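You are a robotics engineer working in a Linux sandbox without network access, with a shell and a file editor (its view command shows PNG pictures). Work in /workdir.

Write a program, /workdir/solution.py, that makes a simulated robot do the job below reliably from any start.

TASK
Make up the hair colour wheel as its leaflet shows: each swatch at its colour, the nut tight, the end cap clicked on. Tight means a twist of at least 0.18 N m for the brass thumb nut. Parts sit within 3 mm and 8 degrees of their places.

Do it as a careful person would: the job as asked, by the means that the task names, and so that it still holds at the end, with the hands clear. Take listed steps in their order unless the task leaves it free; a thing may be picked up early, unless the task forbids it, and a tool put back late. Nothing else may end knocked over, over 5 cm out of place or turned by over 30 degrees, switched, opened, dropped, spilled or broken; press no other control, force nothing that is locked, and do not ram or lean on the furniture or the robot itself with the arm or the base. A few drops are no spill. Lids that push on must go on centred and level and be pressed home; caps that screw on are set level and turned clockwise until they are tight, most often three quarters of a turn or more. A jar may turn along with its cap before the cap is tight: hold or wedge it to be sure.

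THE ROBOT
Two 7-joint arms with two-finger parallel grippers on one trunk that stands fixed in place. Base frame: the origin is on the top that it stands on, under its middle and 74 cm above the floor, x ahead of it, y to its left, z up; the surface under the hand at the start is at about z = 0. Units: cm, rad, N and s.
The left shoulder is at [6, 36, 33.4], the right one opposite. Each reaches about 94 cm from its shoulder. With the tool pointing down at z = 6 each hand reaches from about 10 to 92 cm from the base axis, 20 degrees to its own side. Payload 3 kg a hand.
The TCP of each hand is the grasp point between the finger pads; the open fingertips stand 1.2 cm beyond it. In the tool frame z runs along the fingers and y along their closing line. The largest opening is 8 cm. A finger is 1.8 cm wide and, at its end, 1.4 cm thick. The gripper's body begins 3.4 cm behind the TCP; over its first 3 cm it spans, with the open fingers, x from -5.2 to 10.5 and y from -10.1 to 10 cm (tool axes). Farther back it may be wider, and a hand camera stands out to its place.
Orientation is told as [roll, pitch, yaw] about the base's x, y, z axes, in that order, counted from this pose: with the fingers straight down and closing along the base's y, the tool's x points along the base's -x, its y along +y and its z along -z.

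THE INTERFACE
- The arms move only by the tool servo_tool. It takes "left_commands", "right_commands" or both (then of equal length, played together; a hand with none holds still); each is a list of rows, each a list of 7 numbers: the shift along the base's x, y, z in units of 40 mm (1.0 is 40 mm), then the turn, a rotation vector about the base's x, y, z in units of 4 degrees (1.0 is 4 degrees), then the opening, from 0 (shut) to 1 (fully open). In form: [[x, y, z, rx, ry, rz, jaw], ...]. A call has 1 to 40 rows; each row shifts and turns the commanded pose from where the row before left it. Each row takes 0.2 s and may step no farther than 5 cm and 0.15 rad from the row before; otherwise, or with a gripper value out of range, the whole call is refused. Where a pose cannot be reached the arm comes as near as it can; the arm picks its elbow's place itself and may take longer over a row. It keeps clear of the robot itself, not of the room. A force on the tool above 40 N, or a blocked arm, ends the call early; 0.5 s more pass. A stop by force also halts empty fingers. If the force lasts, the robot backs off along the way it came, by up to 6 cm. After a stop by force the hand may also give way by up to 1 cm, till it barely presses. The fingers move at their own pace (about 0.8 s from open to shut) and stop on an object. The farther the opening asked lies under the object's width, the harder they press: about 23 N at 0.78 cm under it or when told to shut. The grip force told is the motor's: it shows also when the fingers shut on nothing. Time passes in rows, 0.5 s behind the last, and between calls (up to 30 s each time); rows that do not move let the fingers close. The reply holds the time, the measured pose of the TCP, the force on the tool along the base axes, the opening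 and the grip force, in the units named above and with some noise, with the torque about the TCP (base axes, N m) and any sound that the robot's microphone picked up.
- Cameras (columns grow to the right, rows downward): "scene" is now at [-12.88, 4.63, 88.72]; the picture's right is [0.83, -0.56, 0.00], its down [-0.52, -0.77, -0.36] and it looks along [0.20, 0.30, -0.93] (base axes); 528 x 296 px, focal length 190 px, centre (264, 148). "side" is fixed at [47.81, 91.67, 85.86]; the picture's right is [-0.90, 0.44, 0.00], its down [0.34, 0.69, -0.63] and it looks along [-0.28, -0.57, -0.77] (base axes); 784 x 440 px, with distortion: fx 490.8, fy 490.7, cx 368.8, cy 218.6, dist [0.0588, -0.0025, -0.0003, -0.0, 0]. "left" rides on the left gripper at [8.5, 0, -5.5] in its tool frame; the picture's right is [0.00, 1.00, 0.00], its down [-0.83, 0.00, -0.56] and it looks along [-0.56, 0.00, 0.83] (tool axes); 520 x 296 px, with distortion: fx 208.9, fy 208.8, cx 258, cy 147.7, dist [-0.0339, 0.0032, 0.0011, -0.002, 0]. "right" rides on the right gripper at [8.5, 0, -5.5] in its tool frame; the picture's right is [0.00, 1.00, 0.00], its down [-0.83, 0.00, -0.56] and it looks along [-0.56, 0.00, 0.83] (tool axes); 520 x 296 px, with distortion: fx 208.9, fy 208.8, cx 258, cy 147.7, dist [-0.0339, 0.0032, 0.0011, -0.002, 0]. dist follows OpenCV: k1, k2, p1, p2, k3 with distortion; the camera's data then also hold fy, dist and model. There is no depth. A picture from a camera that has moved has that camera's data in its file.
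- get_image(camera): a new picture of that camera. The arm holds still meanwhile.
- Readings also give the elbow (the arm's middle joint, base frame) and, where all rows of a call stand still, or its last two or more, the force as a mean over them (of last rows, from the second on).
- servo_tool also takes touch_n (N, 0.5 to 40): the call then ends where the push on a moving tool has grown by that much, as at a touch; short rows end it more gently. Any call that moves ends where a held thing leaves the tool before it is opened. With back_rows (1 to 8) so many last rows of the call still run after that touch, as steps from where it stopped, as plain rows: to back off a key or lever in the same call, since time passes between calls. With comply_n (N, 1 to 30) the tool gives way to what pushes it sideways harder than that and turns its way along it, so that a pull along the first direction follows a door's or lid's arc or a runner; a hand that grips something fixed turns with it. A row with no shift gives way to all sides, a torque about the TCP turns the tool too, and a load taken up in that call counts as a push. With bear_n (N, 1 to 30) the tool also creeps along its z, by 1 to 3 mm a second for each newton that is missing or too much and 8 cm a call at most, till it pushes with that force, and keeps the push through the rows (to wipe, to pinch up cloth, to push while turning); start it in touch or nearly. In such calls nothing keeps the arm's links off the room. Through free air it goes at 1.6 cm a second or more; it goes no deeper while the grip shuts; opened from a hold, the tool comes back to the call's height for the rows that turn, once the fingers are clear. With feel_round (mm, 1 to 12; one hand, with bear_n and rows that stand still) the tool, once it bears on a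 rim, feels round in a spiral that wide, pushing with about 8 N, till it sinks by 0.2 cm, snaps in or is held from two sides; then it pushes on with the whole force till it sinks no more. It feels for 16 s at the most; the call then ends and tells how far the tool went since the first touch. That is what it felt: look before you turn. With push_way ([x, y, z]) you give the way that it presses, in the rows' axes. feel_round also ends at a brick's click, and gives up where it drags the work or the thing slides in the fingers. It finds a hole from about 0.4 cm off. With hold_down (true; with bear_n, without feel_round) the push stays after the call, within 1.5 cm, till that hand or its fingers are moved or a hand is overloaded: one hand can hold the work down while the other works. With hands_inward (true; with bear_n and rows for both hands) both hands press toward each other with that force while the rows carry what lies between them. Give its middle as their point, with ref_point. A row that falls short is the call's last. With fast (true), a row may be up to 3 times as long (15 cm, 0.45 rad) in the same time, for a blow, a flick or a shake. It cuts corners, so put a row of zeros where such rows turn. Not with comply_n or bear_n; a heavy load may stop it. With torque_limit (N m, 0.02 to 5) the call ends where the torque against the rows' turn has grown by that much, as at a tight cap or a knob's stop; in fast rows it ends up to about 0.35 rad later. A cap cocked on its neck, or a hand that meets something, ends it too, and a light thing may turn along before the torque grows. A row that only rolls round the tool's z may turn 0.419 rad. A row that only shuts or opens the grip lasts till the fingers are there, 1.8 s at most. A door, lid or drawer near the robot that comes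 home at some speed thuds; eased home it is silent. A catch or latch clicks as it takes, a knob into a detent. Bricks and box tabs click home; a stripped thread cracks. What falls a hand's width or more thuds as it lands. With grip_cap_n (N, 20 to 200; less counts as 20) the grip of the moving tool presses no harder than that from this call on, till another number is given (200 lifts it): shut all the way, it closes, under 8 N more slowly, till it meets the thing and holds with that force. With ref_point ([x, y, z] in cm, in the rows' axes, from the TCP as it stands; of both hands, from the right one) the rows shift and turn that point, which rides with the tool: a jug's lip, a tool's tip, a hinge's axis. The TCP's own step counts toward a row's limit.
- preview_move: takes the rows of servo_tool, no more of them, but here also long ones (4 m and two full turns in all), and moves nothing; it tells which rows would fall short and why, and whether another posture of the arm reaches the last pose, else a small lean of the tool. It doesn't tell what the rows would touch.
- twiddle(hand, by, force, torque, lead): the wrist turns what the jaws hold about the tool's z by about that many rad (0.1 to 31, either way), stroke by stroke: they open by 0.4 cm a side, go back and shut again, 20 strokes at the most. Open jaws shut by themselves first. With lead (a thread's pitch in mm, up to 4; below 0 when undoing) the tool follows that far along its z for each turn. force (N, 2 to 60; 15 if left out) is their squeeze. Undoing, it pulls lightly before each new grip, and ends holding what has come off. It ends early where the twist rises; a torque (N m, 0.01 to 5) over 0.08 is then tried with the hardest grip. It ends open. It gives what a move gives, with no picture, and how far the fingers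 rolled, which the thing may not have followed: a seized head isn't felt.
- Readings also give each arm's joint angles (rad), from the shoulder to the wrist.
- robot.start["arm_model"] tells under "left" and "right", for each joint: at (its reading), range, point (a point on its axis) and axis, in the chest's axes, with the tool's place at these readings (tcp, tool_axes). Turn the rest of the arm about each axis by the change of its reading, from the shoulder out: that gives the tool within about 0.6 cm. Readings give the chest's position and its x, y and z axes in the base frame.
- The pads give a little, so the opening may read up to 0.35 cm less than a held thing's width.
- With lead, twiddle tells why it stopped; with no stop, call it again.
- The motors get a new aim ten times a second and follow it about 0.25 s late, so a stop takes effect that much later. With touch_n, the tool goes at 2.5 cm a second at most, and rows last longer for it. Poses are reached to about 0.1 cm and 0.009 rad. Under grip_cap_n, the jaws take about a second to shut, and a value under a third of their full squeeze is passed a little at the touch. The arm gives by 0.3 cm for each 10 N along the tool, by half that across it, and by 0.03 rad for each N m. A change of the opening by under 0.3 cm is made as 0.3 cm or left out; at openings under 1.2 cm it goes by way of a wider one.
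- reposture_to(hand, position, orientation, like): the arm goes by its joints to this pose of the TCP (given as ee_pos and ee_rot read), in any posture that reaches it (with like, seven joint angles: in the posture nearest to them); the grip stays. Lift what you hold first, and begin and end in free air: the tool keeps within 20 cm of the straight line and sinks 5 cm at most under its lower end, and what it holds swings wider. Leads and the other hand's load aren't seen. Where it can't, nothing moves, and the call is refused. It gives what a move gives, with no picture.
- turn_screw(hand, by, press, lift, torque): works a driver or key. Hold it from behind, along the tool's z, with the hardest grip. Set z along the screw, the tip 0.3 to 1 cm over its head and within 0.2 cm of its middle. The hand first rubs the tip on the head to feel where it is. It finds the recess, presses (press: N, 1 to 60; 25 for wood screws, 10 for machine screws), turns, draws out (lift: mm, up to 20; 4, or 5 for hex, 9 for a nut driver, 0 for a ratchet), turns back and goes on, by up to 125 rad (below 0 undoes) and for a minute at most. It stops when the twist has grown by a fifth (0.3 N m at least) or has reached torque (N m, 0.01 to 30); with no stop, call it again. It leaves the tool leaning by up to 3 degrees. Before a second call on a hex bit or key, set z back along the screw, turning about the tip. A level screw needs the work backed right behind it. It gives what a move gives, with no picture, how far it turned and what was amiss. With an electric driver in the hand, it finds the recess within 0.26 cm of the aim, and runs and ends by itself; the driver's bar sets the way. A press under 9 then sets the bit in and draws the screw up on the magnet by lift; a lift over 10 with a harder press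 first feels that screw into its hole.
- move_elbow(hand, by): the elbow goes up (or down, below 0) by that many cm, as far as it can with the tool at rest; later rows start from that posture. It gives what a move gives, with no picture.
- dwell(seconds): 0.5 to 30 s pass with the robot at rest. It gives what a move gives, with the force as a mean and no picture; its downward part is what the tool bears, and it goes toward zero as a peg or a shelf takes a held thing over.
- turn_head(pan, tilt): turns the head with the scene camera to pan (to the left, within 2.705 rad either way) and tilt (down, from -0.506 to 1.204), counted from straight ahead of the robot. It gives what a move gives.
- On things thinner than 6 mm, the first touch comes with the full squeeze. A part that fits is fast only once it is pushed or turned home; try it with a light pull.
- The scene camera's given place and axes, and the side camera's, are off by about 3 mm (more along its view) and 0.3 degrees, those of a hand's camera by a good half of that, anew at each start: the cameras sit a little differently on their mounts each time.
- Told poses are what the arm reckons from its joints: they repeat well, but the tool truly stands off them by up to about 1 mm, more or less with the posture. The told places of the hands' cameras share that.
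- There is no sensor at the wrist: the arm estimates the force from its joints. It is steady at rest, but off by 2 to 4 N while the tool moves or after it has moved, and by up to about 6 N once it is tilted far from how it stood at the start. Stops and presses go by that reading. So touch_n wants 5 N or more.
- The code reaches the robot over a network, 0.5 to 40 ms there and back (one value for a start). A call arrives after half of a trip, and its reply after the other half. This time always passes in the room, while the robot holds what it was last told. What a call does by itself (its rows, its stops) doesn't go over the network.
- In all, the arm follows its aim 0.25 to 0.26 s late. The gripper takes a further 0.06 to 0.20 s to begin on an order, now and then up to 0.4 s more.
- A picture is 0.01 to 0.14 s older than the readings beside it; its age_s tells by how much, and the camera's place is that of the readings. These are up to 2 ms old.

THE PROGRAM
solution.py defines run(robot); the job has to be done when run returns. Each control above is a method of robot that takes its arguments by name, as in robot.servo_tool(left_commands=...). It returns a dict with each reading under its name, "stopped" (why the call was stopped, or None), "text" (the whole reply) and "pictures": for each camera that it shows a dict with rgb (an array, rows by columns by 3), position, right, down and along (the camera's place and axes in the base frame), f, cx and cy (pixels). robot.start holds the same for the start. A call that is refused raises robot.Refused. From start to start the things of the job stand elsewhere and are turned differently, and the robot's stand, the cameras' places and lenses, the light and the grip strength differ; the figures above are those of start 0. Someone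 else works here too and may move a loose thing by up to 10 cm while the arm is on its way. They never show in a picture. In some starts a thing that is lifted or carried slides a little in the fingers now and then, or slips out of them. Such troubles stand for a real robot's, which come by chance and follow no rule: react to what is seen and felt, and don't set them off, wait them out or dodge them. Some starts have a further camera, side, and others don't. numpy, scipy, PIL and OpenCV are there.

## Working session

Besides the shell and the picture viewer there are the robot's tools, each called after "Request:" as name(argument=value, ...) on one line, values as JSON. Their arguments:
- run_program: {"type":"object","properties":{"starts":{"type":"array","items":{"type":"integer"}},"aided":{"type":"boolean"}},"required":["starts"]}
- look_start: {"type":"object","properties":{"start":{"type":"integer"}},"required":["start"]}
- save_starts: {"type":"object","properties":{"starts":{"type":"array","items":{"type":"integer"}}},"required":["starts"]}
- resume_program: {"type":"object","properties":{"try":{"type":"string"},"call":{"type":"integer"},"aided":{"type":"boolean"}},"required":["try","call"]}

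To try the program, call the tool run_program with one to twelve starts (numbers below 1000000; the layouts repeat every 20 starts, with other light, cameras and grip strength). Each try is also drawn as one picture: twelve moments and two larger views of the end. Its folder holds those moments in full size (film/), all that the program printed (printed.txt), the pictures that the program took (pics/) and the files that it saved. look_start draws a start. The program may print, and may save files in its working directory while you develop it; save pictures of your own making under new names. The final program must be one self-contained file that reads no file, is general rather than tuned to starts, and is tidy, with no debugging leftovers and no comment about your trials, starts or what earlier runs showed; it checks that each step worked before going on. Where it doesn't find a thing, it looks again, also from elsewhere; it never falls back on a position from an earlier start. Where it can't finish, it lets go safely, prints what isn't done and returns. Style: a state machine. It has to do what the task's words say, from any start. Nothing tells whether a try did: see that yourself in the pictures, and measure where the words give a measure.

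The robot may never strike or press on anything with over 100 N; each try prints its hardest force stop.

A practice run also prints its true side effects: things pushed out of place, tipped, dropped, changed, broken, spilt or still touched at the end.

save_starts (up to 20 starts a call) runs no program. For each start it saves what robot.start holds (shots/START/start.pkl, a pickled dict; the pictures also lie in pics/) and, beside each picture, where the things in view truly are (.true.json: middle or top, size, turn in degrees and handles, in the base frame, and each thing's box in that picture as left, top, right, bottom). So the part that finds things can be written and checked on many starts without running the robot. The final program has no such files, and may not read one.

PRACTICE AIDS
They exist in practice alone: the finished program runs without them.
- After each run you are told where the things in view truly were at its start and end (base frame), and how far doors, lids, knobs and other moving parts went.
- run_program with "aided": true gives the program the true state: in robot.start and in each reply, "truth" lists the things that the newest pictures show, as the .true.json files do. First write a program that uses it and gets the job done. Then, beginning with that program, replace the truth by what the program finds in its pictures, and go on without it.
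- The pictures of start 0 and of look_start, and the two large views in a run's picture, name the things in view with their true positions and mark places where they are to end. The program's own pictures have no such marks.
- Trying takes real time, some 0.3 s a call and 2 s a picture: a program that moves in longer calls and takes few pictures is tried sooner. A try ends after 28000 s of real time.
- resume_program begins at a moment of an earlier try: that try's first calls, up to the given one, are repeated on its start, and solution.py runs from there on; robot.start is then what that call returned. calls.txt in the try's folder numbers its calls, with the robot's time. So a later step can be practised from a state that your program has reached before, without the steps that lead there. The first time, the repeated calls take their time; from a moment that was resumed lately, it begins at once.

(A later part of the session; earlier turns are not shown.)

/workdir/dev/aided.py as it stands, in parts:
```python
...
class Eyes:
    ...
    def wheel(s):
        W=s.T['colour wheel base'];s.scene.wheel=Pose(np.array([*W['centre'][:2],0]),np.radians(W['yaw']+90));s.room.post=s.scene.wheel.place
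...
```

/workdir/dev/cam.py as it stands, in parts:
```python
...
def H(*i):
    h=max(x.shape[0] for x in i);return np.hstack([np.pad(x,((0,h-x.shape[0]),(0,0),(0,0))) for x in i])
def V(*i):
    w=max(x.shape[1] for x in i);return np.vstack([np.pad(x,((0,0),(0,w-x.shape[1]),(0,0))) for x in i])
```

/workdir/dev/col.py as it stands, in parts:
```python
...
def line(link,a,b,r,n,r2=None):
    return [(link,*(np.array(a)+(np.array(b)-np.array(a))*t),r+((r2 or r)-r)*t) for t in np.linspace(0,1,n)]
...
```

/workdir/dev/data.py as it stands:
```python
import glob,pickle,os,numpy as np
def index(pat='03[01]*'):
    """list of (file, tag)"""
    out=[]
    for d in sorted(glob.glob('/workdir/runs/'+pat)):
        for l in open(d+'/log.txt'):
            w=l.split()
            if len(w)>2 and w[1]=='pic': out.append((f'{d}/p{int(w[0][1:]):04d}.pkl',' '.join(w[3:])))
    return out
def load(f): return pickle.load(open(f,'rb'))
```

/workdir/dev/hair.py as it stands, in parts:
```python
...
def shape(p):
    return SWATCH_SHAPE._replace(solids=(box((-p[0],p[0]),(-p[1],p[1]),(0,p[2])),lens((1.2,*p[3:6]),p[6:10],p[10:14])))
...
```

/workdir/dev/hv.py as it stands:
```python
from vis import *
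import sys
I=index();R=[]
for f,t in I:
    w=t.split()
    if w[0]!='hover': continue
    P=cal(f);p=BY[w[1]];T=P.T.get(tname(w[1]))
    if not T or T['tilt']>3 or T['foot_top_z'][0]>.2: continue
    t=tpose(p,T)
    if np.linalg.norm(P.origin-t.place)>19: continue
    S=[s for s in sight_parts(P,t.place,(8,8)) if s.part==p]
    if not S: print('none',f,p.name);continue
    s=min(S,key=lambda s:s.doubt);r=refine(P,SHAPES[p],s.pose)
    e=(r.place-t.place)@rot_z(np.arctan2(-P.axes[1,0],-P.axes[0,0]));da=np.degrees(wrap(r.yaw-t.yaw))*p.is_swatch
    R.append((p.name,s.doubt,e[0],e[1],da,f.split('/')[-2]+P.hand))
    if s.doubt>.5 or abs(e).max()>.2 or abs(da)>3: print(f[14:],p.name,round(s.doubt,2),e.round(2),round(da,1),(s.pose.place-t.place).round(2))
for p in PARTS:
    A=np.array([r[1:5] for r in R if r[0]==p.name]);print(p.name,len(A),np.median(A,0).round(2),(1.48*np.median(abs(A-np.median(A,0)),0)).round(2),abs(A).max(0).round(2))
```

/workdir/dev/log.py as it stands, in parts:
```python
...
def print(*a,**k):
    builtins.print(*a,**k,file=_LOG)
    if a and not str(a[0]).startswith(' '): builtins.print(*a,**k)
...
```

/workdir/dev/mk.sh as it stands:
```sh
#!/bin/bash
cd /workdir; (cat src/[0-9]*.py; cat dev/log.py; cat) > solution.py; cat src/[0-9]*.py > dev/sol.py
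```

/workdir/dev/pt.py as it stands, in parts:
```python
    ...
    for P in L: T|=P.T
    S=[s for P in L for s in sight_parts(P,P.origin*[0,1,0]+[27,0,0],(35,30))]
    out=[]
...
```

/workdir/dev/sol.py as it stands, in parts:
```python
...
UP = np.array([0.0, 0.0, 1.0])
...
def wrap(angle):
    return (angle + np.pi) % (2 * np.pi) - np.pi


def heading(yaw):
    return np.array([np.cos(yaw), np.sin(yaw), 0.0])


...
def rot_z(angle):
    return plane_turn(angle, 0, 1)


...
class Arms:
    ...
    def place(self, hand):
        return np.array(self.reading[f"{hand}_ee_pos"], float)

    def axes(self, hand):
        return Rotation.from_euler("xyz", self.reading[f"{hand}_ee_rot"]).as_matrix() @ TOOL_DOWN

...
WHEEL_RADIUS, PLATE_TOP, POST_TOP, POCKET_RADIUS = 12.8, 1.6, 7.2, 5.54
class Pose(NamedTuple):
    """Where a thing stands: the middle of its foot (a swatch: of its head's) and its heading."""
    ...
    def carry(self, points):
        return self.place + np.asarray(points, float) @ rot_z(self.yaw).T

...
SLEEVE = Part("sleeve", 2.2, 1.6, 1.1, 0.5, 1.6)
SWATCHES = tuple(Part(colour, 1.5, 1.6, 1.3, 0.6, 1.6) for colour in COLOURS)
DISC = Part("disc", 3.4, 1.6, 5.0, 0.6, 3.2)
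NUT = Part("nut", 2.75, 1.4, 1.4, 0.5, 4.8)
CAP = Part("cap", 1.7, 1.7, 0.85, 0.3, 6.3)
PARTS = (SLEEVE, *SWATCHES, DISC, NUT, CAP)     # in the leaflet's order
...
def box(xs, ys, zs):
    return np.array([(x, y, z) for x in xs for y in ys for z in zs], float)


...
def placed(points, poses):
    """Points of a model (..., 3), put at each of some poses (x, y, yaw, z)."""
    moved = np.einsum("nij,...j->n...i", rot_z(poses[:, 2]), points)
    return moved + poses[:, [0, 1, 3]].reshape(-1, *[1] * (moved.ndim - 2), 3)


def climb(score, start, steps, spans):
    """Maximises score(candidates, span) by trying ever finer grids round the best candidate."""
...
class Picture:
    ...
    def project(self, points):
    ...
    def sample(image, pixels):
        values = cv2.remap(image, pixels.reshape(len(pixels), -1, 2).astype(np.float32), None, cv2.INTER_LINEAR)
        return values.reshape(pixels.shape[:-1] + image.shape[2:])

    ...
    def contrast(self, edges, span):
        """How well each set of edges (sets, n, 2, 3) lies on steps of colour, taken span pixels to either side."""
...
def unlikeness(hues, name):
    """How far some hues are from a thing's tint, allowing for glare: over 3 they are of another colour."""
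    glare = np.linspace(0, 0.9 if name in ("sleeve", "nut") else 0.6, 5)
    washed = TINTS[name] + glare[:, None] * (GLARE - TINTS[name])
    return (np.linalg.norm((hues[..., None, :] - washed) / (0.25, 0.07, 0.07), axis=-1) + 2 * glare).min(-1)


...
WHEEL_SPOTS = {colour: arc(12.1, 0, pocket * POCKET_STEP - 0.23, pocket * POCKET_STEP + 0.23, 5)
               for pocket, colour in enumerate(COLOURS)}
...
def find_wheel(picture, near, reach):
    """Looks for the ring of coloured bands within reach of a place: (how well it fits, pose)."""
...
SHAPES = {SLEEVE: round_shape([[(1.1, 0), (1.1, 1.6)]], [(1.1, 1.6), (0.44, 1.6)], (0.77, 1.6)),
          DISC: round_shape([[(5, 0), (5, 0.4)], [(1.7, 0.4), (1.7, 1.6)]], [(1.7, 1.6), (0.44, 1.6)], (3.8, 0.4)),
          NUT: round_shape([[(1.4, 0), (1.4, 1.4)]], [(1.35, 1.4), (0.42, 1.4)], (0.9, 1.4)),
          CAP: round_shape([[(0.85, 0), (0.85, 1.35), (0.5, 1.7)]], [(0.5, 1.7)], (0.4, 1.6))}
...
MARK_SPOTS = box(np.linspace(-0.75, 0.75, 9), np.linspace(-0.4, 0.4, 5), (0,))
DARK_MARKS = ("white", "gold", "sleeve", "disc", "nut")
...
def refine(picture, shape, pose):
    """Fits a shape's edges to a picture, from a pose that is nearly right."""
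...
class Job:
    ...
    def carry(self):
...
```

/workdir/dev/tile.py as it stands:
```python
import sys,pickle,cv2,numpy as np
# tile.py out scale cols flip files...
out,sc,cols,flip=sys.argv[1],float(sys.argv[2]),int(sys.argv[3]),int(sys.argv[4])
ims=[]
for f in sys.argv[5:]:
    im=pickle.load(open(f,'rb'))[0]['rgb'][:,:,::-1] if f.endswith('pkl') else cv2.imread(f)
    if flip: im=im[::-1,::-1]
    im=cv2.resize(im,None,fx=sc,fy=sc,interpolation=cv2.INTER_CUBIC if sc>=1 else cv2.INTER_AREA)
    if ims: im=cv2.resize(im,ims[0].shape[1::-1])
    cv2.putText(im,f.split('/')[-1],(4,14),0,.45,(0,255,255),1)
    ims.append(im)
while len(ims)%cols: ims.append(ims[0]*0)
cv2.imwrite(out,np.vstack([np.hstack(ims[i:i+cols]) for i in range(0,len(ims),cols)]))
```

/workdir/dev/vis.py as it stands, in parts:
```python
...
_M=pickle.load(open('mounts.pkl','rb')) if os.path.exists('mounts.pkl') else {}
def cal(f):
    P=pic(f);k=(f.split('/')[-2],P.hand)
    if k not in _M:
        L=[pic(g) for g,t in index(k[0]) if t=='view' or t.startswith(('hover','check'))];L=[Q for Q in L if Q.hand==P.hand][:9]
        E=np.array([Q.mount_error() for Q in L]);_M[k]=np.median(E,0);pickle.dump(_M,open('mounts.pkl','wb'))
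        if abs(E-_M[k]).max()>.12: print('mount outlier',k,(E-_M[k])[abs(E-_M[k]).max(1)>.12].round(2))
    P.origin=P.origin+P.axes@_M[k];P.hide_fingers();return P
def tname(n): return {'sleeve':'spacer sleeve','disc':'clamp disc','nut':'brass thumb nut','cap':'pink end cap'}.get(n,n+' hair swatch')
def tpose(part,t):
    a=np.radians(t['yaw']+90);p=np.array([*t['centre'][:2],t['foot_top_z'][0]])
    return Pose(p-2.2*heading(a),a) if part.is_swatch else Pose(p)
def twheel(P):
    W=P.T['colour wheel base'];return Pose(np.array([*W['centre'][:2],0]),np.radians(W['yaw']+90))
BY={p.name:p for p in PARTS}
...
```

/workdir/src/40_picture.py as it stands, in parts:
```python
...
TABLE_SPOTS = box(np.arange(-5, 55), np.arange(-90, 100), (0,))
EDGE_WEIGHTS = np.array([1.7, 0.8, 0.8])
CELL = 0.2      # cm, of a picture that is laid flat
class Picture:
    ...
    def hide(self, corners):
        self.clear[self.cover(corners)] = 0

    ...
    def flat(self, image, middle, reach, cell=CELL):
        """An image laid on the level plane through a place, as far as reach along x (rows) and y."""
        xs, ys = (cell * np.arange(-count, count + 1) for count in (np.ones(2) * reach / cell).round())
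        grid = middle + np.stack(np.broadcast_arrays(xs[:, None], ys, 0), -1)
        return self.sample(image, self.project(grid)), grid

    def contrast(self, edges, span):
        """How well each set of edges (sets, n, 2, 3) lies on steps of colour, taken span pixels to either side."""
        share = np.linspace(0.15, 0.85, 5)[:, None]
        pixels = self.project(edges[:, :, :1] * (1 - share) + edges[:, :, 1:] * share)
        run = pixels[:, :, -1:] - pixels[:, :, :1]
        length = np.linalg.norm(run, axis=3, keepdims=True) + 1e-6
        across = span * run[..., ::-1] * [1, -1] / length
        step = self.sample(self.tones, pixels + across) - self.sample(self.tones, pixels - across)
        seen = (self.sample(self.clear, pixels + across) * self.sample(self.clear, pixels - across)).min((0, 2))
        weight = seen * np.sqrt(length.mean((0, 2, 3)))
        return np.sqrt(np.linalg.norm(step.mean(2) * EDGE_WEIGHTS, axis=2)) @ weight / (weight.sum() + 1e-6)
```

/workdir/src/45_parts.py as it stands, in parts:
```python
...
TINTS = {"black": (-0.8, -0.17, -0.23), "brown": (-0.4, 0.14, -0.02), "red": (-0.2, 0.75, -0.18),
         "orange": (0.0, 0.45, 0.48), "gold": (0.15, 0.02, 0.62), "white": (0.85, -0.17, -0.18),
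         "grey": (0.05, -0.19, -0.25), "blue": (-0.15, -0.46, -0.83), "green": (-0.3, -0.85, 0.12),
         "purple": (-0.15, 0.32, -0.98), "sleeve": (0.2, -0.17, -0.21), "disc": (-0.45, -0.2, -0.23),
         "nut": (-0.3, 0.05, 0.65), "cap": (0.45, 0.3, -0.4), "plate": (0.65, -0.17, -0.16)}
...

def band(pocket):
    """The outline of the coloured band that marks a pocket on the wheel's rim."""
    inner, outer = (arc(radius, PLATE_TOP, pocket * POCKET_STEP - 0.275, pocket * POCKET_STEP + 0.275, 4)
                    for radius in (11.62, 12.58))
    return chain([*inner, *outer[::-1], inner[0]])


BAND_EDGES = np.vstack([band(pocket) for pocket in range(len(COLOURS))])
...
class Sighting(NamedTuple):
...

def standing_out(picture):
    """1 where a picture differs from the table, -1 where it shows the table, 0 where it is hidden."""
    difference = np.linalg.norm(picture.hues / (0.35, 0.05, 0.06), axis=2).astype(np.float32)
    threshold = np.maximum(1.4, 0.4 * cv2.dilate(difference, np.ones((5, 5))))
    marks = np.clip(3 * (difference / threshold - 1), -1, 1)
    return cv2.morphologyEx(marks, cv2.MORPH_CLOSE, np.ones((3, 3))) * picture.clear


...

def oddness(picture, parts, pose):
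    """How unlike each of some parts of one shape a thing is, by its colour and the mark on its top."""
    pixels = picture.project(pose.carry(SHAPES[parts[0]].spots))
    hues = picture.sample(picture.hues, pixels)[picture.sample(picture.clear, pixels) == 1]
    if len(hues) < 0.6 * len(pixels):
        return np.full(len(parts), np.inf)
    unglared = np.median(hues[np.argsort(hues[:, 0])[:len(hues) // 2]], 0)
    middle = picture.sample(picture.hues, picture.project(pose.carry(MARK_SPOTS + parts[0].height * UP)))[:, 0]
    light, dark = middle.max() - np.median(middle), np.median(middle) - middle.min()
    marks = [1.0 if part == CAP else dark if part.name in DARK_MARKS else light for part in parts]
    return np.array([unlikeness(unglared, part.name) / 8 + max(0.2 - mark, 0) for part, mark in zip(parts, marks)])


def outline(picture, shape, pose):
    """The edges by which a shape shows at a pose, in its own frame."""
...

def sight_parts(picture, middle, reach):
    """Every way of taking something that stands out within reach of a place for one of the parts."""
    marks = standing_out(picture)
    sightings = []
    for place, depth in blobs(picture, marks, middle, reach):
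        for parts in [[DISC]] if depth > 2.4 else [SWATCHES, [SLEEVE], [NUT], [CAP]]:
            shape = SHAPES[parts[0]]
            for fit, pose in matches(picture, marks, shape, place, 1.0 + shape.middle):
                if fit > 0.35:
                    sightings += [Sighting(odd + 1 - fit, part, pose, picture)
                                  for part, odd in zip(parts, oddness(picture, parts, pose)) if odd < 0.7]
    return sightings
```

```bash
cd /workdir/dev; cat > col4.py <<'E'
from vis import *
R={p:[] for p in PARTS}
for f,t in index():
    if not(t=='view' or t.startswith('hover')): continue
    P=cal(f)
    for part in PARTS:
        T=P.T.get(tname(part.name))
        if not T or T['foot_top_z'][0]>.3 or T['tilt']>10: continue
        p=tpose(part,T)
        if t!='view' and np.linalg.norm(P.origin-p.place)>22: continue
        u=P.project(p.carry(SHAPES[part].spots))
        if P.sample(P.clear,u).min()<1: continue
        h=P.sample(P.hues,u);c=np.median(h[np.argsort(h[:,0])[:len(h)//2]],0)
        m=P.sample(P.hues,P.project(p.carry(MARK_SPOTS+part.height*UP)))[:,0]
        R[part].append((*c,unlikeness(c,part.name),m.max()-np.median(m),np.median(m)-m.min(),t=='view'))
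for p,A in R.items():
    A=np.array(A);v=A[:,-1]>0;k=5 if p.name in DARK_MARKS else 4
    print(p.name,len(A),*[np.percentile(A[:,j],[3,50,97]).round(2) for j in range(3)],'unl',np.percentile(A[:,3],[50,90,100]).round(1),'mark',np.percentile(A[v,k],[5,50]).round(2),np.percentile(A[~v,k],[5,50]).round(2))
pickle.dump({p.name:np.array(A) for p,A in R.items()},open('col4.pkl','wb'))
E
python3 col4.py
```

```text
sleeve 31 [-0.08  0.33  1.09] [-0.21 -0.17 -0.13] [-0.23 -0.2  -0.16] unl [1.  2.2 3.6] mark [0.48 0.93] [0.88 1.53]
black 28 [-0.93 -0.71 -0.55] [-0.19 -0.17 -0.14] [-0.25 -0.22 -0.2 ] unl [0.5 0.8 0.9] mark [0.53 0.78] [1.1 1.4]
brown 39 [-0.45 -0.3  -0.14] [0.09 0.14 0.22] [-0.06  0.02  0.1 ] unl [0.8 1.8 2.2] mark [0.38 0.61] [0.82 1.19]
red 33 [-0.36 -0.26 -0.05] [0.58 0.8  1.03] [-0.19 -0.17 -0.14] unl [1.1 3.6 4.6] mark [0.32 0.52] [0.56 0.89]
orange 38 [-0.13 -0.01  0.23] [0.42 0.45 0.48] [0.36 0.48 0.73] unl [0.9 2.6 4.2] mark [0.38 0.57] [0.67 0.78]
gold 33 [0.03 0.2  0.46] [-0.08  0.03  0.05] [0.45 0.61 0.67] unl [0.7 1.5 2.3] mark [0.16 0.23] [0.21 0.37]
white 41 [0.69 0.82 1.  ] [-0.19 -0.17 -0.13] [-0.22 -0.17 -0.15] unl [0.4 0.8 1.3] mark [0.12 0.26] [0.26 0.58]
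grey 49 [-0.1   0.16  0.29] [-0.2  -0.18 -0.17] [-0.26 -0.24 -0.22] unl [0.4 0.7 0.9] mark [0.25 0.39] [0.44 0.61]
blue 53 [-0.28 -0.14  0.15] [-0.55 -0.45 -0.33] [-0.92 -0.82 -0.68] unl [1.1 1.8 1.9] mark [0.44 0.57] [0.72 0.91]
green 42 [-0.44 -0.2  -0.06] [-1.04 -0.84 -0.68] [0.1  0.13 0.19] unl [1.  2.4 3.4] mark [0.44 0.62] [0.71 0.91]
purple 50 [-0.2  -0.08  0.06] [0.22 0.33 0.45] [-1.14 -0.97 -0.83] unl [0.8 2.3 3.7] mark [0.31 0.45] [0.54 0.68]
disc 31 [-0.51 -0.45 -0.32] [-0.21 -0.19 -0.18] [-0.24 -0.23 -0.21] unl [0.2 0.5 0.6] mark [0.31 0.66] [1.14 1.5 ]
nut 42 [-0.51 -0.21  0.62] [-0.14  0.05  0.09] [0.3  0.61 0.7 ] unl [1.3 2.8 3.9] mark [0.56 0.97] [1.02 1.46]
cap 38 [0.02 0.53 0.74] [0.1  0.27 0.33] [-0.44 -0.4  -0.2 ] unl [0.9 1.5 4. ] mark [0.14 0.22] [0.08 0.21]
```

```bash
cd /workdir; python3 - <<'E'
s=open('src/45_parts.py').read()
a=s.index('TINTS = ');b=s.index('def band(')
s=s[:a]+'''TINTS = {"black": (-0.72, -0.17, -0.22), "brown": (-0.32, 0.15, 0.02), "red": (-0.24, 0.8, -0.17),
         "orange": (0.0, 0.45, 0.5), "gold": (0.2, 0.02, 0.61), "white": (0.9, -0.17, -0.18),
         "grey": (0.1, -0.18, -0.24), "blue": (-0.14, -0.45, -0.82), "green": (-0.2, -0.85, 0.13),
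         "purple": (-0.08, 0.33, -0.97), "sleeve": (0.3, -0.17, -0.2), "disc": (-0.45, -0.19, -0.23),
         "nut": (-0.1, 0.04, 0.6), "cap": (0.5, 0.27, -0.39), "plate": (0.62, -0.17, -0.16)}
GLARE = np.array([0.85, -0.17, -0.2])


def unlikeness(hues, name):
    """How far some hues are from a thing's tint, allowing for glare: over 3 they are of another colour."""
    spread = np.array([0.5 if name in ("sleeve", "nut") else 0.25, 0.08, 0.08])
    off, wash = (hues - TINTS[name]) / spread, (GLARE - TINTS[name]) / spread
    glare = np.clip(off @ wash / (wash @ wash + 4), -0.3, 0.6)
    return np.linalg.norm(off - glare[..., None] * wash, axis=-1) + 2 * abs(glare)


def likeness(hues, name):
    return np.clip((3 - unlikeness(hues, name)) / 1.5, -1, 1)


'''+s[b:]
a=s.index('def standing_out');b=s.index('def oddness')
s=s[:a]+'''def distance_to(mask):
    return cv2.distanceTransform((~mask).astype(np.uint8), cv2.DIST_L2, 5) * CELL


class Chart:
    """A picture laid flat round a place: 1 where something stands out, -1 where nothing does, 0 if unknown."""

    def __init__(self, picture, marks, middle, reach):
        self.picture, self.reach = picture, reach
        marks = cv2.morphologyEx(np.clip(marks, -1, 1).astype(np.float32), cv2.MORPH_CLOSE, np.ones((3, 3)))
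        self.marks, self.grid = picture.flat(marks * picture.clear, middle + 0.7 * UP, np.add(reach, 10))
        too_big = distance_to(distance_to(self.marks < 0) > 6.5) < 6.7
        self.marks[too_big] = 0

    @classmethod
    def of_table(cls, picture, middle, reach):
        difference = np.linalg.norm(picture.hues / (0.35, 0.05, 0.06), axis=2)
        threshold = np.maximum(1.4, 0.4 * cv2.dilate(difference, np.ones((5, 5))))
        return cls(picture, 3 * (difference / threshold - 1), middle * [1, 1, 0], reach)

    @classmethod
    def of_wheel(cls, picture, wheel, part):
        """Shows only what has the colour of one part."""
        marks = np.minimum(unlikeness(picture.hues, "plate"), 3) - unlikeness(picture.hues, part.name)
        return cls(picture, 2 * marks, wheel.place + PLATE_TOP * UP, WHEEL_RADIUS)

    def blobs(self):
        """The cells and half widths of what stands out."""
        solid = cv2.GaussianBlur(np.where(self.marks == 0, -0.2, self.marks), (0, 0), 0.4 / CELL) > -0.1
        depth = cv2.GaussianBlur(distance_to(~solid), (0, 0), 1)
        peaks = (depth == cv2.dilate(depth, np.ones((15, 15)))) & (depth > 0.35)
        border = round(10 / CELL)
        return [(i, j, depth[i, j]) for i, j in np.argwhere(peaks[border:-border, border:-border]) + border]

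    def matches(self, shape, i, j):
        """Where a shape best covers a blob, and no more, either way round: (fit, pose)."""
        count = round((shape.size + 2.8) / CELL)
        wide = count + round((1 + shape.middle) / CELL)
        patch = self.marks[i - wide:i + wide + 1, j - wide:j + wide + 1]
        level, origin = self.grid[i, j], self.picture.origin
        found = []
        for yaw in np.radians(np.arange(0, 360, 10) if shape.middle else [0]):
            pose = Pose(level - 0.7 * UP - shape.middle * heading(yaw), yaw)
            stencil = np.zeros((2 * count + 1,) * 2, np.uint8)
            for corners in shape.solids:
                rays = pose.carry(corners) - origin
                cells = (origin + rays * (level - origin)[2] / rays[:, 2:] - level) / CELL + count
                cv2.fillConvexPoly(stencil, cv2.convexHull(cells[:, 1::-1].round().astype(np.int32)), 1)
            fringe = abs(distance_to(stencil > 0) - 0.45) < 0.35
            kernel = stencil / stencil.sum() - fringe / fringe.sum()
            fits = cv2.matchTemplate(patch, kernel.astype(np.float32), cv2.TM_CCORR) / 2
            shift = (np.unravel_index(fits.argmax(), fits.shape) - np.array(fits.shape) // 2) * CELL
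            found.append((fits.max(), Pose(pose.place + np.append(shift, 0), yaw)))
        found.sort(key=lambda entry: -entry[0])
        return found[:1] + [entry for entry in found if np.cos(entry[1].yaw - found[0][1].yaw) < 0][:1]

    def sightings(self, wanted):
        """Every way of taking something that stands out for one of some parts."""
        found = []
        for i, j, depth in self.blobs():
            for kind in [[DISC]] if depth > 2.4 else [SWATCHES, [SLEEVE], [NUT], [CAP]]:
                parts = [part for part in kind if part in wanted]
                for fit, pose in self.matches(SHAPES[kind[0]], i, j) if parts else ():
                    found += [Sighting(1 - fit + odd, part, pose, self.picture)
                              for part, odd in zip(parts, oddness(self.picture, parts, pose))]
        return [sighting for sighting in found if sighting.doubt < 1]


'''+s[b:]
s=s[:s.index('\n\ndef sight_parts')]
open('src/45_parts.py','w').write(s)
s=open('src/40_picture.py').read()
s=s.replace("np.sqrt(np.linalg.norm(step.mean(2) * EDGE_WEIGHTS, axis=2)) @ weight / (weight.sum() + 1e-6)","size / (size + 0.3) @ weight / (weight.sum() + 1e-6)")
s=s.replace("        weight = seen *","        size = np.linalg.norm(step.mean(2) * EDGE_WEIGHTS, axis=2)\n        weight = seen *")
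s=s.replace("EDGE_WEIGHTS = np.array([1.7, 0.8, 0.8])","EDGE_WEIGHTS = np.array([1.5, 1.5, 1.5])")
open('src/40_picture.py','w').write(s)
E
echo | dev/mk.sh; cd dev; sed -i 's/sight_parts(P,P.origin\*\[0,1,0\]+\[27,0,0\],(35,30))/Chart.of_table(P,P.origin*[0,1,0]+[27,0,0],(35,30)).sightings(PARTS)/' pt.py; sed -i 's/sight_parts(P,t.place,(8,8))/Chart.of_table(P,t.place,8).sightings(PARTS)/' hv.py;  python3 pt.py; python3 hv.py
```

```text
030_start18 black [0.63 0.46 0.17 0.16] [ 11.38 -19.56   0.  ] [ 20.233 -21.628   0.   ] p0016.pkl
030_start2 white [0.54 0.69 0.19 0.  ] [ 4.8 64.6  0. ] [44.018 44.885  0.   ] p0006.pkl
030_start4 green [0.26 0.87 3.98 3.05] [39.838 52.298  0.   ] [21.033 11.231  0.   ] p0006.pkl
031_start1 black [0.36 0.35 0.08 0.03] [ 6.694 20.821  0.   ] [18.333 16.617  0.   ] p0008.pkl
031_start9 orange [9.   0.85 9.   9.  ] [  4.884 -13.08    0.   ] [43.305  8.6    0.   ] None
1.3573181629180908
sleeve good [0.24 0.31 0.45] bad 0.45 err [0.23 0.51] [0. 0.]
black good [0.18 0.27 0.63] bad 0.31 err [0.2  0.39] [0.03 0.16]
brown good [0.23 0.28 0.32] bad 0.59 err [0.24 0.5 ] [0.03 0.07]
red good [0.17 0.23 0.34] bad 0.84 err [0.21 0.42] [0.06 0.1 ]
orange good [0.2  0.32 9.  ] bad 0.68 err [0.23 9.  ] [0.04 9.  ]
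gold good [0.18 0.3  0.4 ] bad 0.8 err [0.17 0.49] [0.05 0.09]
white good [0.19 0.33 0.54] bad 0.62 err [0.19 0.48] [0.05 0.1 ]
grey good [0.18 0.23 0.3 ] bad 0.54 err [0.19 0.49] [0.05 0.09]
blue good [0.18 0.26 0.35] bad 0.67 err [0.21 0.44] [0.07 0.09]
green good [0.18 0.27 0.35] bad 0.73 err [0.22 3.98] [0.05 3.05]
purple good [0.17 0.23 0.28] bad 0.84 err [0.15 0.51] [0.05 0.09]
disc good [0.09 0.14 0.2 ] bad 9.0 err [0.19 0.33] [0. 0.]
nut good [0.18 0.2  0.33] bad 0.4 err [0.23 0.44] [0. 0.]
cap good [0.19 0.25 0.29] bad 0.82 err [0.2  0.51] [0. 0.]
030_start4/p0126.pkl brown 0.32 [-0.08  0.37  0.  ] -3.8 [-0.17  0.02  0.  ]
none /workdir/runs/030_start4/p0170.pkl orange
030_start6/p0154.pkl orange 0.61 [ 0.11 -0.05  0.  ] 0.6 [-0.4  0.   0. ]
none /workdir/runs/030_start6/p0160.pkl orange
031_start0/p0024.pkl sleeve 0.5 [-0.01  0.04  0.  ] 0.0 [0. 0. 0.]
031_start0/p0063.pkl brown 0.35 [0.  0.5 0. ] -3.5 [-0.09  0.21  0.  ]
031_start0/p0096.pkl brown 0.31 [0.01 0.39 0.  ] 0.4 [0. 0. 0.]
031_start1/p0055.pkl black 0.27 [-0.25 -0.1   0.  ] 0.3 [0.02 0.03 0.  ]
031_start11/p0145.pkl gold 0.23 [-0.2 -0.   0. ] 0.4 [0.  0.2 0. ]
031_start9/p0024.pkl sleeve 0.54 [-0.08  0.04  0.  ] 0.0 [-0.2  0.4  0. ]
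sleeve 18 [ 0.31 -0.03 -0.01  0.  ] [0.12 0.04 0.06 0.  ] [0.54 0.11 0.11 0.  ]
black 15 [ 0.21 -0.01 -0.01 -0.18] [0.07 0.03 0.05 0.59] [0.32 0.25 0.1  1.07]
brown 13 [ 0.28 -0.01 -0.04 -0.07] [0.05 0.09 0.05 0.64] [0.35 0.2  0.5  3.83]
red 13 [ 0.27 -0.06 -0.    0.  ] [0.06 0.07 0.05 0.48] [0.34 0.18 0.11 0.91]
orange 17 [ 0.34 -0.07  0.01  0.46] [0.08 0.06 0.07 0.59] [0.61 0.16 0.16 1.07]
gold 15 [ 0.3  -0.06 -0.01  0.4 ] [0.11 0.03 0.06 0.36] [0.41 0.2  0.13 0.7 ]
white 12 [ 0.27  0.   -0.01  0.13] [0.08 0.05 0.05 0.61] [0.34 0.12 0.09 1.24]
grey 12 [ 0.22 -0.02  0.01  0.08] [0.07 0.08 0.06 0.79] [0.34 0.18 0.11 1.25]
blue 15 [ 0.29 -0.04 -0.    0.  ] [0.04 0.07 0.07 0.37] [0.34 0.15 0.1  1.4 ]
green 9 [ 0.28 -0.02  0.   -0.01] [0.05 0.07 0.04 0.51] [0.44 0.11 0.1  1.3 ]
purple 11 [ 0.23 -0.08 -0.01  0.3 ] [0.03 0.03 0.03 0.66] [0.33 0.2  0.11 0.96]
disc 11 [ 0.08 -0.07 -0.01  0.  ] [0.01 0.04 0.05 0.  ] [0.12 0.18 0.11 0.  ]
nut 13 [ 0.27 -0.03 -0.01  0.  ] [0.06 0.04 0.04 0.  ] [0.45 0.13 0.06 0.  ]
cap 10 [ 0.2  -0.03  0.01  0.  ] [0.02 0.03 0.05 0.  ] [0.36 0.12 0.1  0.  ]
```

```bash
cd /workdir/dev; cat > hv2.py <<'E'
from vis import *
import sol
I=index();L=[]
for f,t in I:
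    w=t.split()
    if w[0]!='hover': continue
    P=cal(f);p=BY[w[1]];T=P.T.get(tname(w[1]))
    if not T or T['tilt']>3 or T['foot_top_z'][0]>.2: continue
    t=tpose(p,T)
    if np.linalg.norm(P.origin-t.place)>19: continue
    S=[s for s in Chart.of_table(P,t.place,5).sightings([p])]
    if S: L.append((P,p,t,min(S,key=lambda s:s.doubt).pose))
for W in ((1.5,1.5,1.5),(1,2,2),(.6,2,2),(1,4,4),(.5,3,3)):
    sol.EDGE_WEIGHTS=np.array(W);R=[];K=[]
    for P,p,t,s in L:
        r=refine(P,SHAPES[p],s);e=(r.place-t.place)@rot_z(np.arctan2(-P.axes[1,0],-P.axes[0,0]));R.append((e[0],e[1],np.degrees(wrap(r.yaw-t.yaw))*p.is_swatch));K.append(P.f.split('/')[-2]+P.hand)
    R=np.array(R);K=np.array(K);D=R.copy()
    for k in set(K): D[K==k]-=np.median(R[K==k],0)
    print(W,R.mean(0),R.std(0),abs(R).max(0),'within',D.std(0),abs(D).max(0))
print({k:np.median(R[K==k],0)[:2].round(2).tolist() for k in sorted(set(K.tolist()))})
E
python3 hv2.py
```

```text
(1.5, 1.5, 1.5) [-0.039  0.006  0.011] [0.071 0.077 0.598] [0.254 0.499 3.834] within [0.061 0.072 0.592] [0.208 0.46  3.753]
(1, 2, 2) [-0.037  0.001 -0.031] [0.074 0.052 0.536] [0.254 0.131 1.939] within [0.064 0.05  0.517] [0.207 0.134 1.939]
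(0.6, 2, 2) [-0.036  0.001 -0.065] [0.076 0.054 0.621] [0.237 0.143 2.   ] within [0.066 0.052 0.602] [0.206 0.142 1.939]
(1, 4, 4) [-0.038  0.001 -0.057] [0.077 0.054 0.632] [0.249 0.143 2.179] within [0.067 0.052 0.611] [0.21  0.146 2.105]
(0.5, 3, 3) [-0.033  0.002 -0.037] [0.075 0.055 0.654] [0.231 0.143 2.297] within [0.066 0.052 0.642] [0.194 0.157 2.297]
{'030_start18left': [0.1, -0.01], '030_start18right': [-0.04, -0.01], '030_start2left': [-0.01, -0.02], '030_start4left': [-0.12, 0.01], '030_start4right': [-0.12, 0.07], '030_start6left': [0.08, -0.02], '030_start6right': [-0.03, 0.01], '031_start0left': [-0.0, 0.04], '031_start0right': [-0.12, 0.02], '031_start11left': [0.01, 0.0], '031_start11right': [-0.05, -0.02], '031_start12left': [-0.05, -0.02], '031_start12right': [0.01, -0.05], '031_start1left': [-0.01, 0.01], '031_start1right': [-0.14, -0.1], '031_start3left': [-0.06, 0.0], '031_start3right': [-0.06, -0.02], '031_start5left': [-0.03, 0.02], '031_start7left': [-0.06, -0.03], '031_start7right': [-0.01, -0.02], '031_start9left': [-0.06, -0.01], '031_start9right': [-0.02, 0.0]}
```

```bash
cd /workdir; sed -i 's/EDGE_WEIGHTS = np.array(\[1.5, 1.5, 1.5\])/EDGE_WEIGHTS = np.array([1.0, 2.0, 2.0])/' src/40_picture.py; echo | dev/mk.sh; cd dev; cp mounts.pkl mounts_old.pkl; rm mounts.pkl; cat > ck.py <<'E'
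from vis import *
I=index();R=[];S=[]
for f,t in I:
    w=t.split()
    if w[0] not in('wheel','check','inspect'): continue
    P=cal(f)
    if 'colour wheel base' not in P.T: continue
    W=twheel(P)
    if w[0]=='wheel':
        p=BY[w[1]];T=P.T.get(tname(w[1]))
        if T:
            for c in SHAPES[p].solids: P.hide(tpose(p,T).carry(c*1.15))
    if len(R)%1==0 and (w[0]=='wheel' or w[0]=='inspect'):
        q,v=find_wheel(P,W.place+[1.13,-.77,0],3);e=(v.place-W.place)@rot_z(np.arctan2(-P.axes[1,0],-P.axes[0,0]));R.append((q,*e[:2],np.degrees(wrap(v.yaw-W.yaw))))
        if q<.3 or abs(e).max()>.2 or abs(R[-1][3])>.7: print(f[14:],t,np.round(R[-1],2))
R=np.array(R);print(len(R),R.mean(0),R.std(0),R.min(0),R.max(0))
import vis;o=pickle.load(open('mounts_old.pkl','rb'));D=np.array([vis._M[k]-o[k] for k in vis._M if k in o]);print(D.mean(0),D.std(0))
E
time python3 ck.py; python3 hv2.py | sed -n 2p
```

```text
030_start18/p0471.pkl wheel disc [ 0.28 -0.07 -0.   -0.01]
030_start2/p0154.pkl wheel orange [ 0.15 -0.02  0.01 -0.  ]
mount outlier ('030_start6', 'left') [[ 0.49 -0.   -0.3 ]]
031_start0/p0262.pkl wheel blue [ 0.5   0.05  0.16 -0.72]
031_start12/p0096.pkl wheel red [ 0.45 -0.13 -0.23 -0.07]
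031_start12/p0288.pkl inspect [ 0.84 -0.   -0.25  0.  ]
031_start12/p0353.pkl wheel cap [ 0.63 -0.26  0.03  0.21]
173 [ 0.565 -0.023  0.002 -0.018] [0.122 0.068 0.071 0.225] [ 0.151 -0.257 -0.245 -0.716] [0.862 0.133 0.172 0.432]
[ 0.002 -0.001 -0.002] [0.006 0.003 0.006]
(1, 2, 2) [-0.04   0.001 -0.046] [0.074 0.053 0.544] [0.254 0.128 1.939] within [0.063 0.049 0.525] [0.205 0.134 1.939]
real	1m14.033s
user	1m6.341s
sys	0m7.974s
```

```bash
cd /workdir/dev; python3 tile.py a.png 1.3 2 1 ../runs/030_start2/p0154.pkl ../runs/030_start18/p0471.pkl; python3 - <<'E'
from vis import *
P=cal('/workdir/runs/030_start2/p0154.pkl');W=twheel(P)
for n,s in WHEEL_SPOTS.items():
    u=P.project(W.carry(s+1.6*UP));ok=P.sample(P.clear,u)==1;h=P.sample(P.hues,u)[ok]
    if ok.any(): print(n,ok.sum(),np.median(h,0),likeness(h,n).mean().round(2))
E
```

```text
orange 5 [0.094 0.462 0.467] 1.0
gold 3 [0.324 0.041 0.735] 1.0
plate 2 [ 0.638 -0.175 -0.144] 1.0
```

View /workdir/dev/a.png

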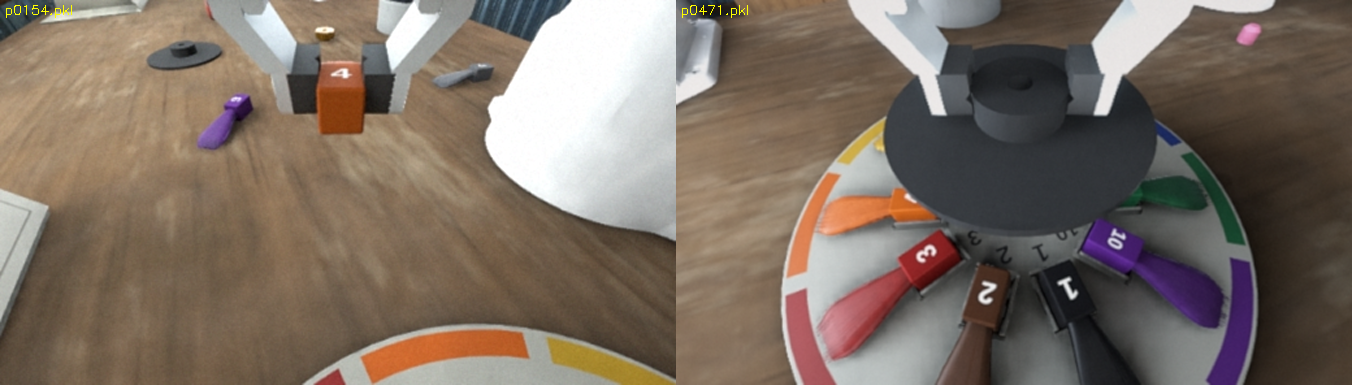

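```bash
cd /workdir; cat >> src/45_parts.py <<'E'


def sits_at_home(picture, part, wheel):
    """Whether a picture shows a part in its place on the wheel."""
    shape, home = SHAPES[part], part.home(wheel)
    edges = outline(picture, shape, home)
    if part.is_swatch:
        offsets = [(x, y, turn, 0) for x in np.arange(-1.2, 1.3, 0.15) for y in np.arange(-0.6, 0.7, 0.15)
                   for turn in np.radians(np.arange(-15, 16, 3))]
    else:
        offsets = [(0, 0, 0, z) for z in np.arange(-0.3, POST_TOP - part.seat, 0.1)]
    offsets = np.array(offsets)
    x, y, turn, z = offsets[np.argmax(picture.contrast(home.carry(placed(edges, offsets)), 1.5))]
    sits_at_home.last = (x, y, np.degrees(turn), z, oddness(picture, [part], home)[0])
    return np.linalg.norm([x, y, z]) < 0.35 and abs(turn) < 0.12 and oddness(picture, [part], home)[0] < 0.6
E
echo | dev/mk.sh; cd dev; cat > ck2.py <<'E'
from vis import *
I=index();R={}
for f,t in I:
    w=t.split()
    if w[0] not in('check','inspect'): continue
    P=cal(f)
    if 'colour wheel base' not in P.T: continue
    W=twheel(P);W=Pose(W.place,W.yaw)
    x,y,yaw,_=climb(lambda poses,span:P.contrast(placed(BAND_EDGES,poses),span),(*W.place[:2],W.yaw,0),(.1,.1,.01,.08),(2,1.5,1));v=Pose(np.array([x,y,0]),yaw)
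    for p in ([BY[w[1]]] if w[0]=='check' else SWATCHES):
        T=P.T.get(tname(p.name))
        if not T: continue
        t=tpose(p,T);h=p.home(W);d=(t.place-h.place)@rot_z(h.yaw);ok=sits_at_home(P,p,v);r=sits_at_home.last
        R.setdefault((w[0],p.name if not p.is_swatch or w[0]=='check' else 'sw'),[]).append((r[0]-d[0],r[1]-d[1],r[3]-d[2],r[4]))
        if ok!=(abs(d).max()<.3) or not ok: print(f[14:],w[0],p.name,ok,d.round(2),T['tilt'],np.round(r,2))
for k,A in R.items(): A=np.array(A);print(k,len(A),np.median(A,0).round(2),abs(A).max(0).round(2))
E
time python3 ck2.py
```

```text
030_start18/p0165.pkl check gold False [ 0.24 -0.02  0.  ] 5 [ 0.75 -0.15  0.    0.    0.08]
030_start18/p0233.pkl check gold True [ 0.38 -0.    0.  ] 5 [0.15 0.   0.   0.   0.2 ]
030_start18/p0290.pkl check gold True [ 0.46 -0.06  0.  ] 5 [0.3  0.   0.   0.   0.14]
030_start2/p0076.pkl check black False [-0.02 -0.06  0.  ] 1 [0.9  0.3  3.   0.   0.04]
030_start2/p0162.pkl check orange False [0.34 0.03 0.  ] 5 [0.75 0.   0.   0.   0.21]
030_start2/p0225.pkl check orange True [0.43 0.02 0.  ] 5 [0.15 0.   0.   0.   0.35]
030_start2/p0246.pkl check orange True [ 0.34 -0.01  0.  ] 5 [0.15 0.   0.   0.   0.33]
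030_start2/p0267.pkl check orange True [ 0.46 -0.08  0.  ] 5 [0.3  0.   0.   0.   0.33]
030_start2/p0288.pkl check orange True [ 0.34 -0.01  0.  ] 5 [0.15 0.   0.   0.   0.35]
030_start4/p0043.pkl check sleeve False [0.1 0.  3.2] 0 [0.  0.  0.  3.4 0.1]
030_start4/p0100.pkl check black False [0.37 0.02 0.  ] 5 [ -0.    -0.3  -15.     0.     0.07]
030_start4/p0362.pkl check purple False [ 0.02 -0.01  0.  ] 1 [ 1.2   0.3  12.    0.    0.27]
031_start0/p0038.pkl check sleeve False [ 0.1 -0.1  0. ] 0 [0.   0.   0.   3.8  0.09]
031_start0/p0060.pkl check black False [-0.02 -0.06  0.  ] 1 [ 1.2   0.15 -3.    0.    0.05]
031_start0/p0183.pkl check gold False [-0.06  0.03  0.  ] 1 [-0.6   0.    0.    0.    0.02]
031_start12/p0067.pkl check black False [-0.04  0.    0.  ] 1 [0.75 0.   0.   0.   0.06]
031_start12/p0288.pkl inspect orange False [-0.06 -0.03  0.  ] 1 [-0.15  0.    0.    0.     inf]
031_start9/p0220.pkl check gold False [ 0.72 -0.09  0.  ] 5 [0.6  0.   0.   0.   0.08]
031_start9/p0412.pkl inspect blue False [-0.06  0.03  0.  ] 1 [-0.15  0.    0.    0.     inf]
031_start9/p0412.pkl inspect green False [-0.06 -0.03  0.  ] 1 [-0.15  0.    0.    0.     inf]
('check', 'sleeve') 12 [0.   0.   0.   0.05] [0.1  0.1  3.8  0.11]
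('check', 'black') 13 [0.04 0.   0.   0.06] [1.22 0.36 0.   0.1 ]
('check', 'brown') 11 [ 0.06 -0.    0.    0.14] [0.14 0.31 0.   0.27]
('check', 'red') 11 [0.05 0.04 0.   0.21] [0.19 0.12 0.   0.25]
('check', 'orange') 18 [-0.09  0.03  0.    0.24] [0.41 0.18 0.   0.35]
('check', 'gold') 18 [-0.08  0.    0.    0.16] [0.54 0.13 0.   0.23]
('check', 'white') 10 [0.18 0.   0.   0.03] [0.29 0.15 0.   0.12]
('check', 'grey') 10 [-0.17  0.02  0.    0.04] [0.29 0.15 0.   0.06]
('check', 'blue') 9 [ 0.13 -0.03  0.    0.09] [0.27 0.14 0.   0.28]
('check', 'green') 9 [ 0.02 -0.02  0.    0.05] [0.27 0.22 0.   0.11]
('check', 'purple') 9 [0.08 0.   0.   0.12] [1.18 0.31 0.   0.27]
('check', 'disc') 9 [0.   0.   0.   0.04] [0.1  0.1  0.2  0.09]
('check', 'nut') 3 [0.   0.   0.1  0.11] [0.   0.   0.1  0.18]
('check', 'cap') 3 [0.   0.   0.   0.19] [0.   0.   0.   0.21]
('inspect', 'sw') 60 [-0.09 -0.    0.    0.07] [0.24 0.3  0.    inf]
real	0m37.973s
user	0m35.059s
sys	0m4.209s
```

```bash
cd /workdir/dev; cat > sv2.py <<'E'
from vis import *
from cam import H,V
import sys
O=[]
for f,n in [a.split(':') for a in sys.argv[1:]]:
    P=cal(f'/workdir/runs/{f}.pkl');p=BY[n];t=tpose(p,P.T[tname(n)]);sh=SHAPES[p];c=P.project(t.carry([sh.middle*.6,0,.8])).astype(int)
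    h=int(max(22,1000/np.linalg.norm(P.origin-t.place)*(sh.size+1)/5));lo=np.maximum(c-h,0);sc=190/(2*h);ims=[]
    m=np.clip(2*(np.minimum(unlikeness(P.hues,"plate"),3)-unlikeness(P.hues,n)),-1,1)*P.clear
    for src in (P.data['rgb'][...,::-1],np.dstack([(m*127+128).astype(np.uint8)]*3)):
        im=cv2.resize(src[lo[1]:lo[1]+2*h,lo[0]:lo[0]+2*h],None,fx=sc,fy=sc,interpolation=cv2.INTER_CUBIC)
        if ims:
            for a,b in ((P.project(p.home(twheel(P)).carry(outline(P,sh,t)))-lo+.5)*sc).astype(int): cv2.line(im,tuple(a),tuple(b),(0,0,255))
        ims.append(im)
    O.append(H(*ims))
cv2.imwrite('a.png',V(*[H(*O[i:i+4]) for i in range(0,len(O),4)]))
E
W=$(python3 -c "
from data import index
I=index();g=lambda t:[f[14:-4] for f,x in I if x==t]
print(*[f+':white' for f in g('check white')[1:7:2]],*[f+':grey' for f in g('check grey')[1:7:2]])"); python3 sv2.py 030_start2/p0076:black 030_start4/p0362:purple 031_start0/p0038:sleeve 031_start0/p0060:black 031_start0/p0183:gold 031_start12/p0067:black 030_start2/p0225:orange 030_start18/p0233:gold 031_start9/p0220:gold 030_start2/p0162:orange $W
```

```text
(no output)
```

View /workdir/dev/a.png

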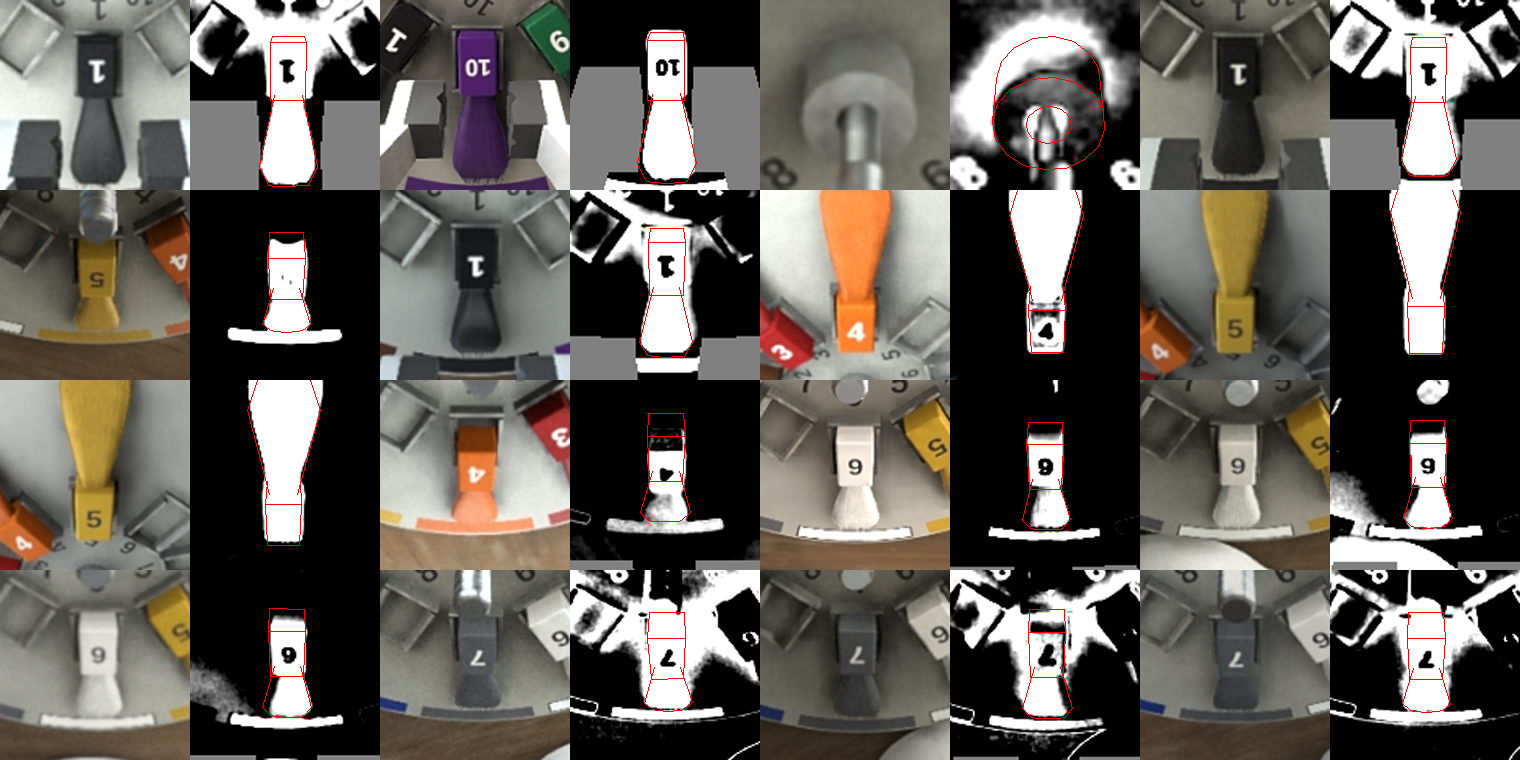

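```bash
cd /workdir/dev; cat > ck3.py <<'E'
from vis import *
from cam import H,V
I=index();R={};O=[]
def number(P,p,pose):
    g=box(np.arange(-1.0,1.01,.05),np.arange(-.5,.51,.05),(1.6,));b=P.sample(P.tones,P.project(pose.carry(g)))[:,0]*(-1 if p.name in DARK_MARKS else 1)
    w=np.clip((b-np.percentile(b,30))/(b.max()-np.percentile(b,30))-.4,0,.2)
    return w@g[:,:2]/w.sum()
for f,t in I:
    if t!='inspect': continue
    P=cal(f);W=twheel(P);q,v=find_wheel(P,W.place,2);row=[]
    for p in SWATCHES:
        t=tpose(p,P.T[tname(p.name)]);h=p.home(W);d=(t.place-h.place)@rot_z(h.yaw);hv=p.home(v)
        r=refine(P,SHAPES[p],hv);e=(r.place-hv.place)@rot_z(h.yaw)
        R.setdefault(p.name,[]).append((*(e-d)[:2],np.degrees(wrap(r.yaw-hv.yaw-t.yaw+h.yaw)),*(number(P,p,hv)-d[:2])))
        g=hv.carry(box(np.arange(7,-2,-.05),np.arange(1.9,-1.9,-.05),(1.6,))).reshape(180,76,3);row.append(cv2.resize(P.sample(P.data['rgb'],P.project(g))[...,::-1],None,fx=1.5,fy=1.5))
    O.append(H(*row))
for k,A in R.items(): A=np.array(A);print(k,len(A),np.median(A,0).round(2),abs(A-np.median(A,0)).max(0).round(2))
cv2.imwrite('a.png',V(*O[:3]))
E
python3 ck3.py
```

```text
black 6 [-0.08 -0.01 -0.77 -0.02 -0.05] [0.11 0.23 3.45 0.05 0.02]
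brown 6 [ 0.04 -0.02  0.18  0.04 -0.02] [0.06 0.08 0.54 0.04 0.06]
red 6 [-0.04 -0.    0.18  0.02  0.02] [0.08 0.09 1.61 0.07 0.06]
orange 6 [-0.09  0.   -0.02 -0.02  0.03] [0.06 0.07 2.13 0.06 0.04]
gold 6 [-0.1   0.06  0.   -0.02  0.08] [0.06 0.07 0.9  0.04 0.05]
white 6 [-0.09  0.03  0.09 -0.09  0.07] [0.04 0.07 0.45 0.03 0.08]
grey 6 [-0.08 -0.02 -0.36  0.08 -0.04] [0.04 0.06 0.54 0.04 0.07]
blue 6 [-0.12 -0.01  0.59 -0.03 -0.  ] [0.07 0.04 1.13 0.03 0.06]
green 6 [-0.07 -0.01 -0.72  0.01 -0.03] [0.07 0.03 1.25 0.05 0.05]
purple 6 [-0.04 -0.02 -0.18  0.03 -0.05] [0.06 0.07 0.54 0.04 0.04]
```

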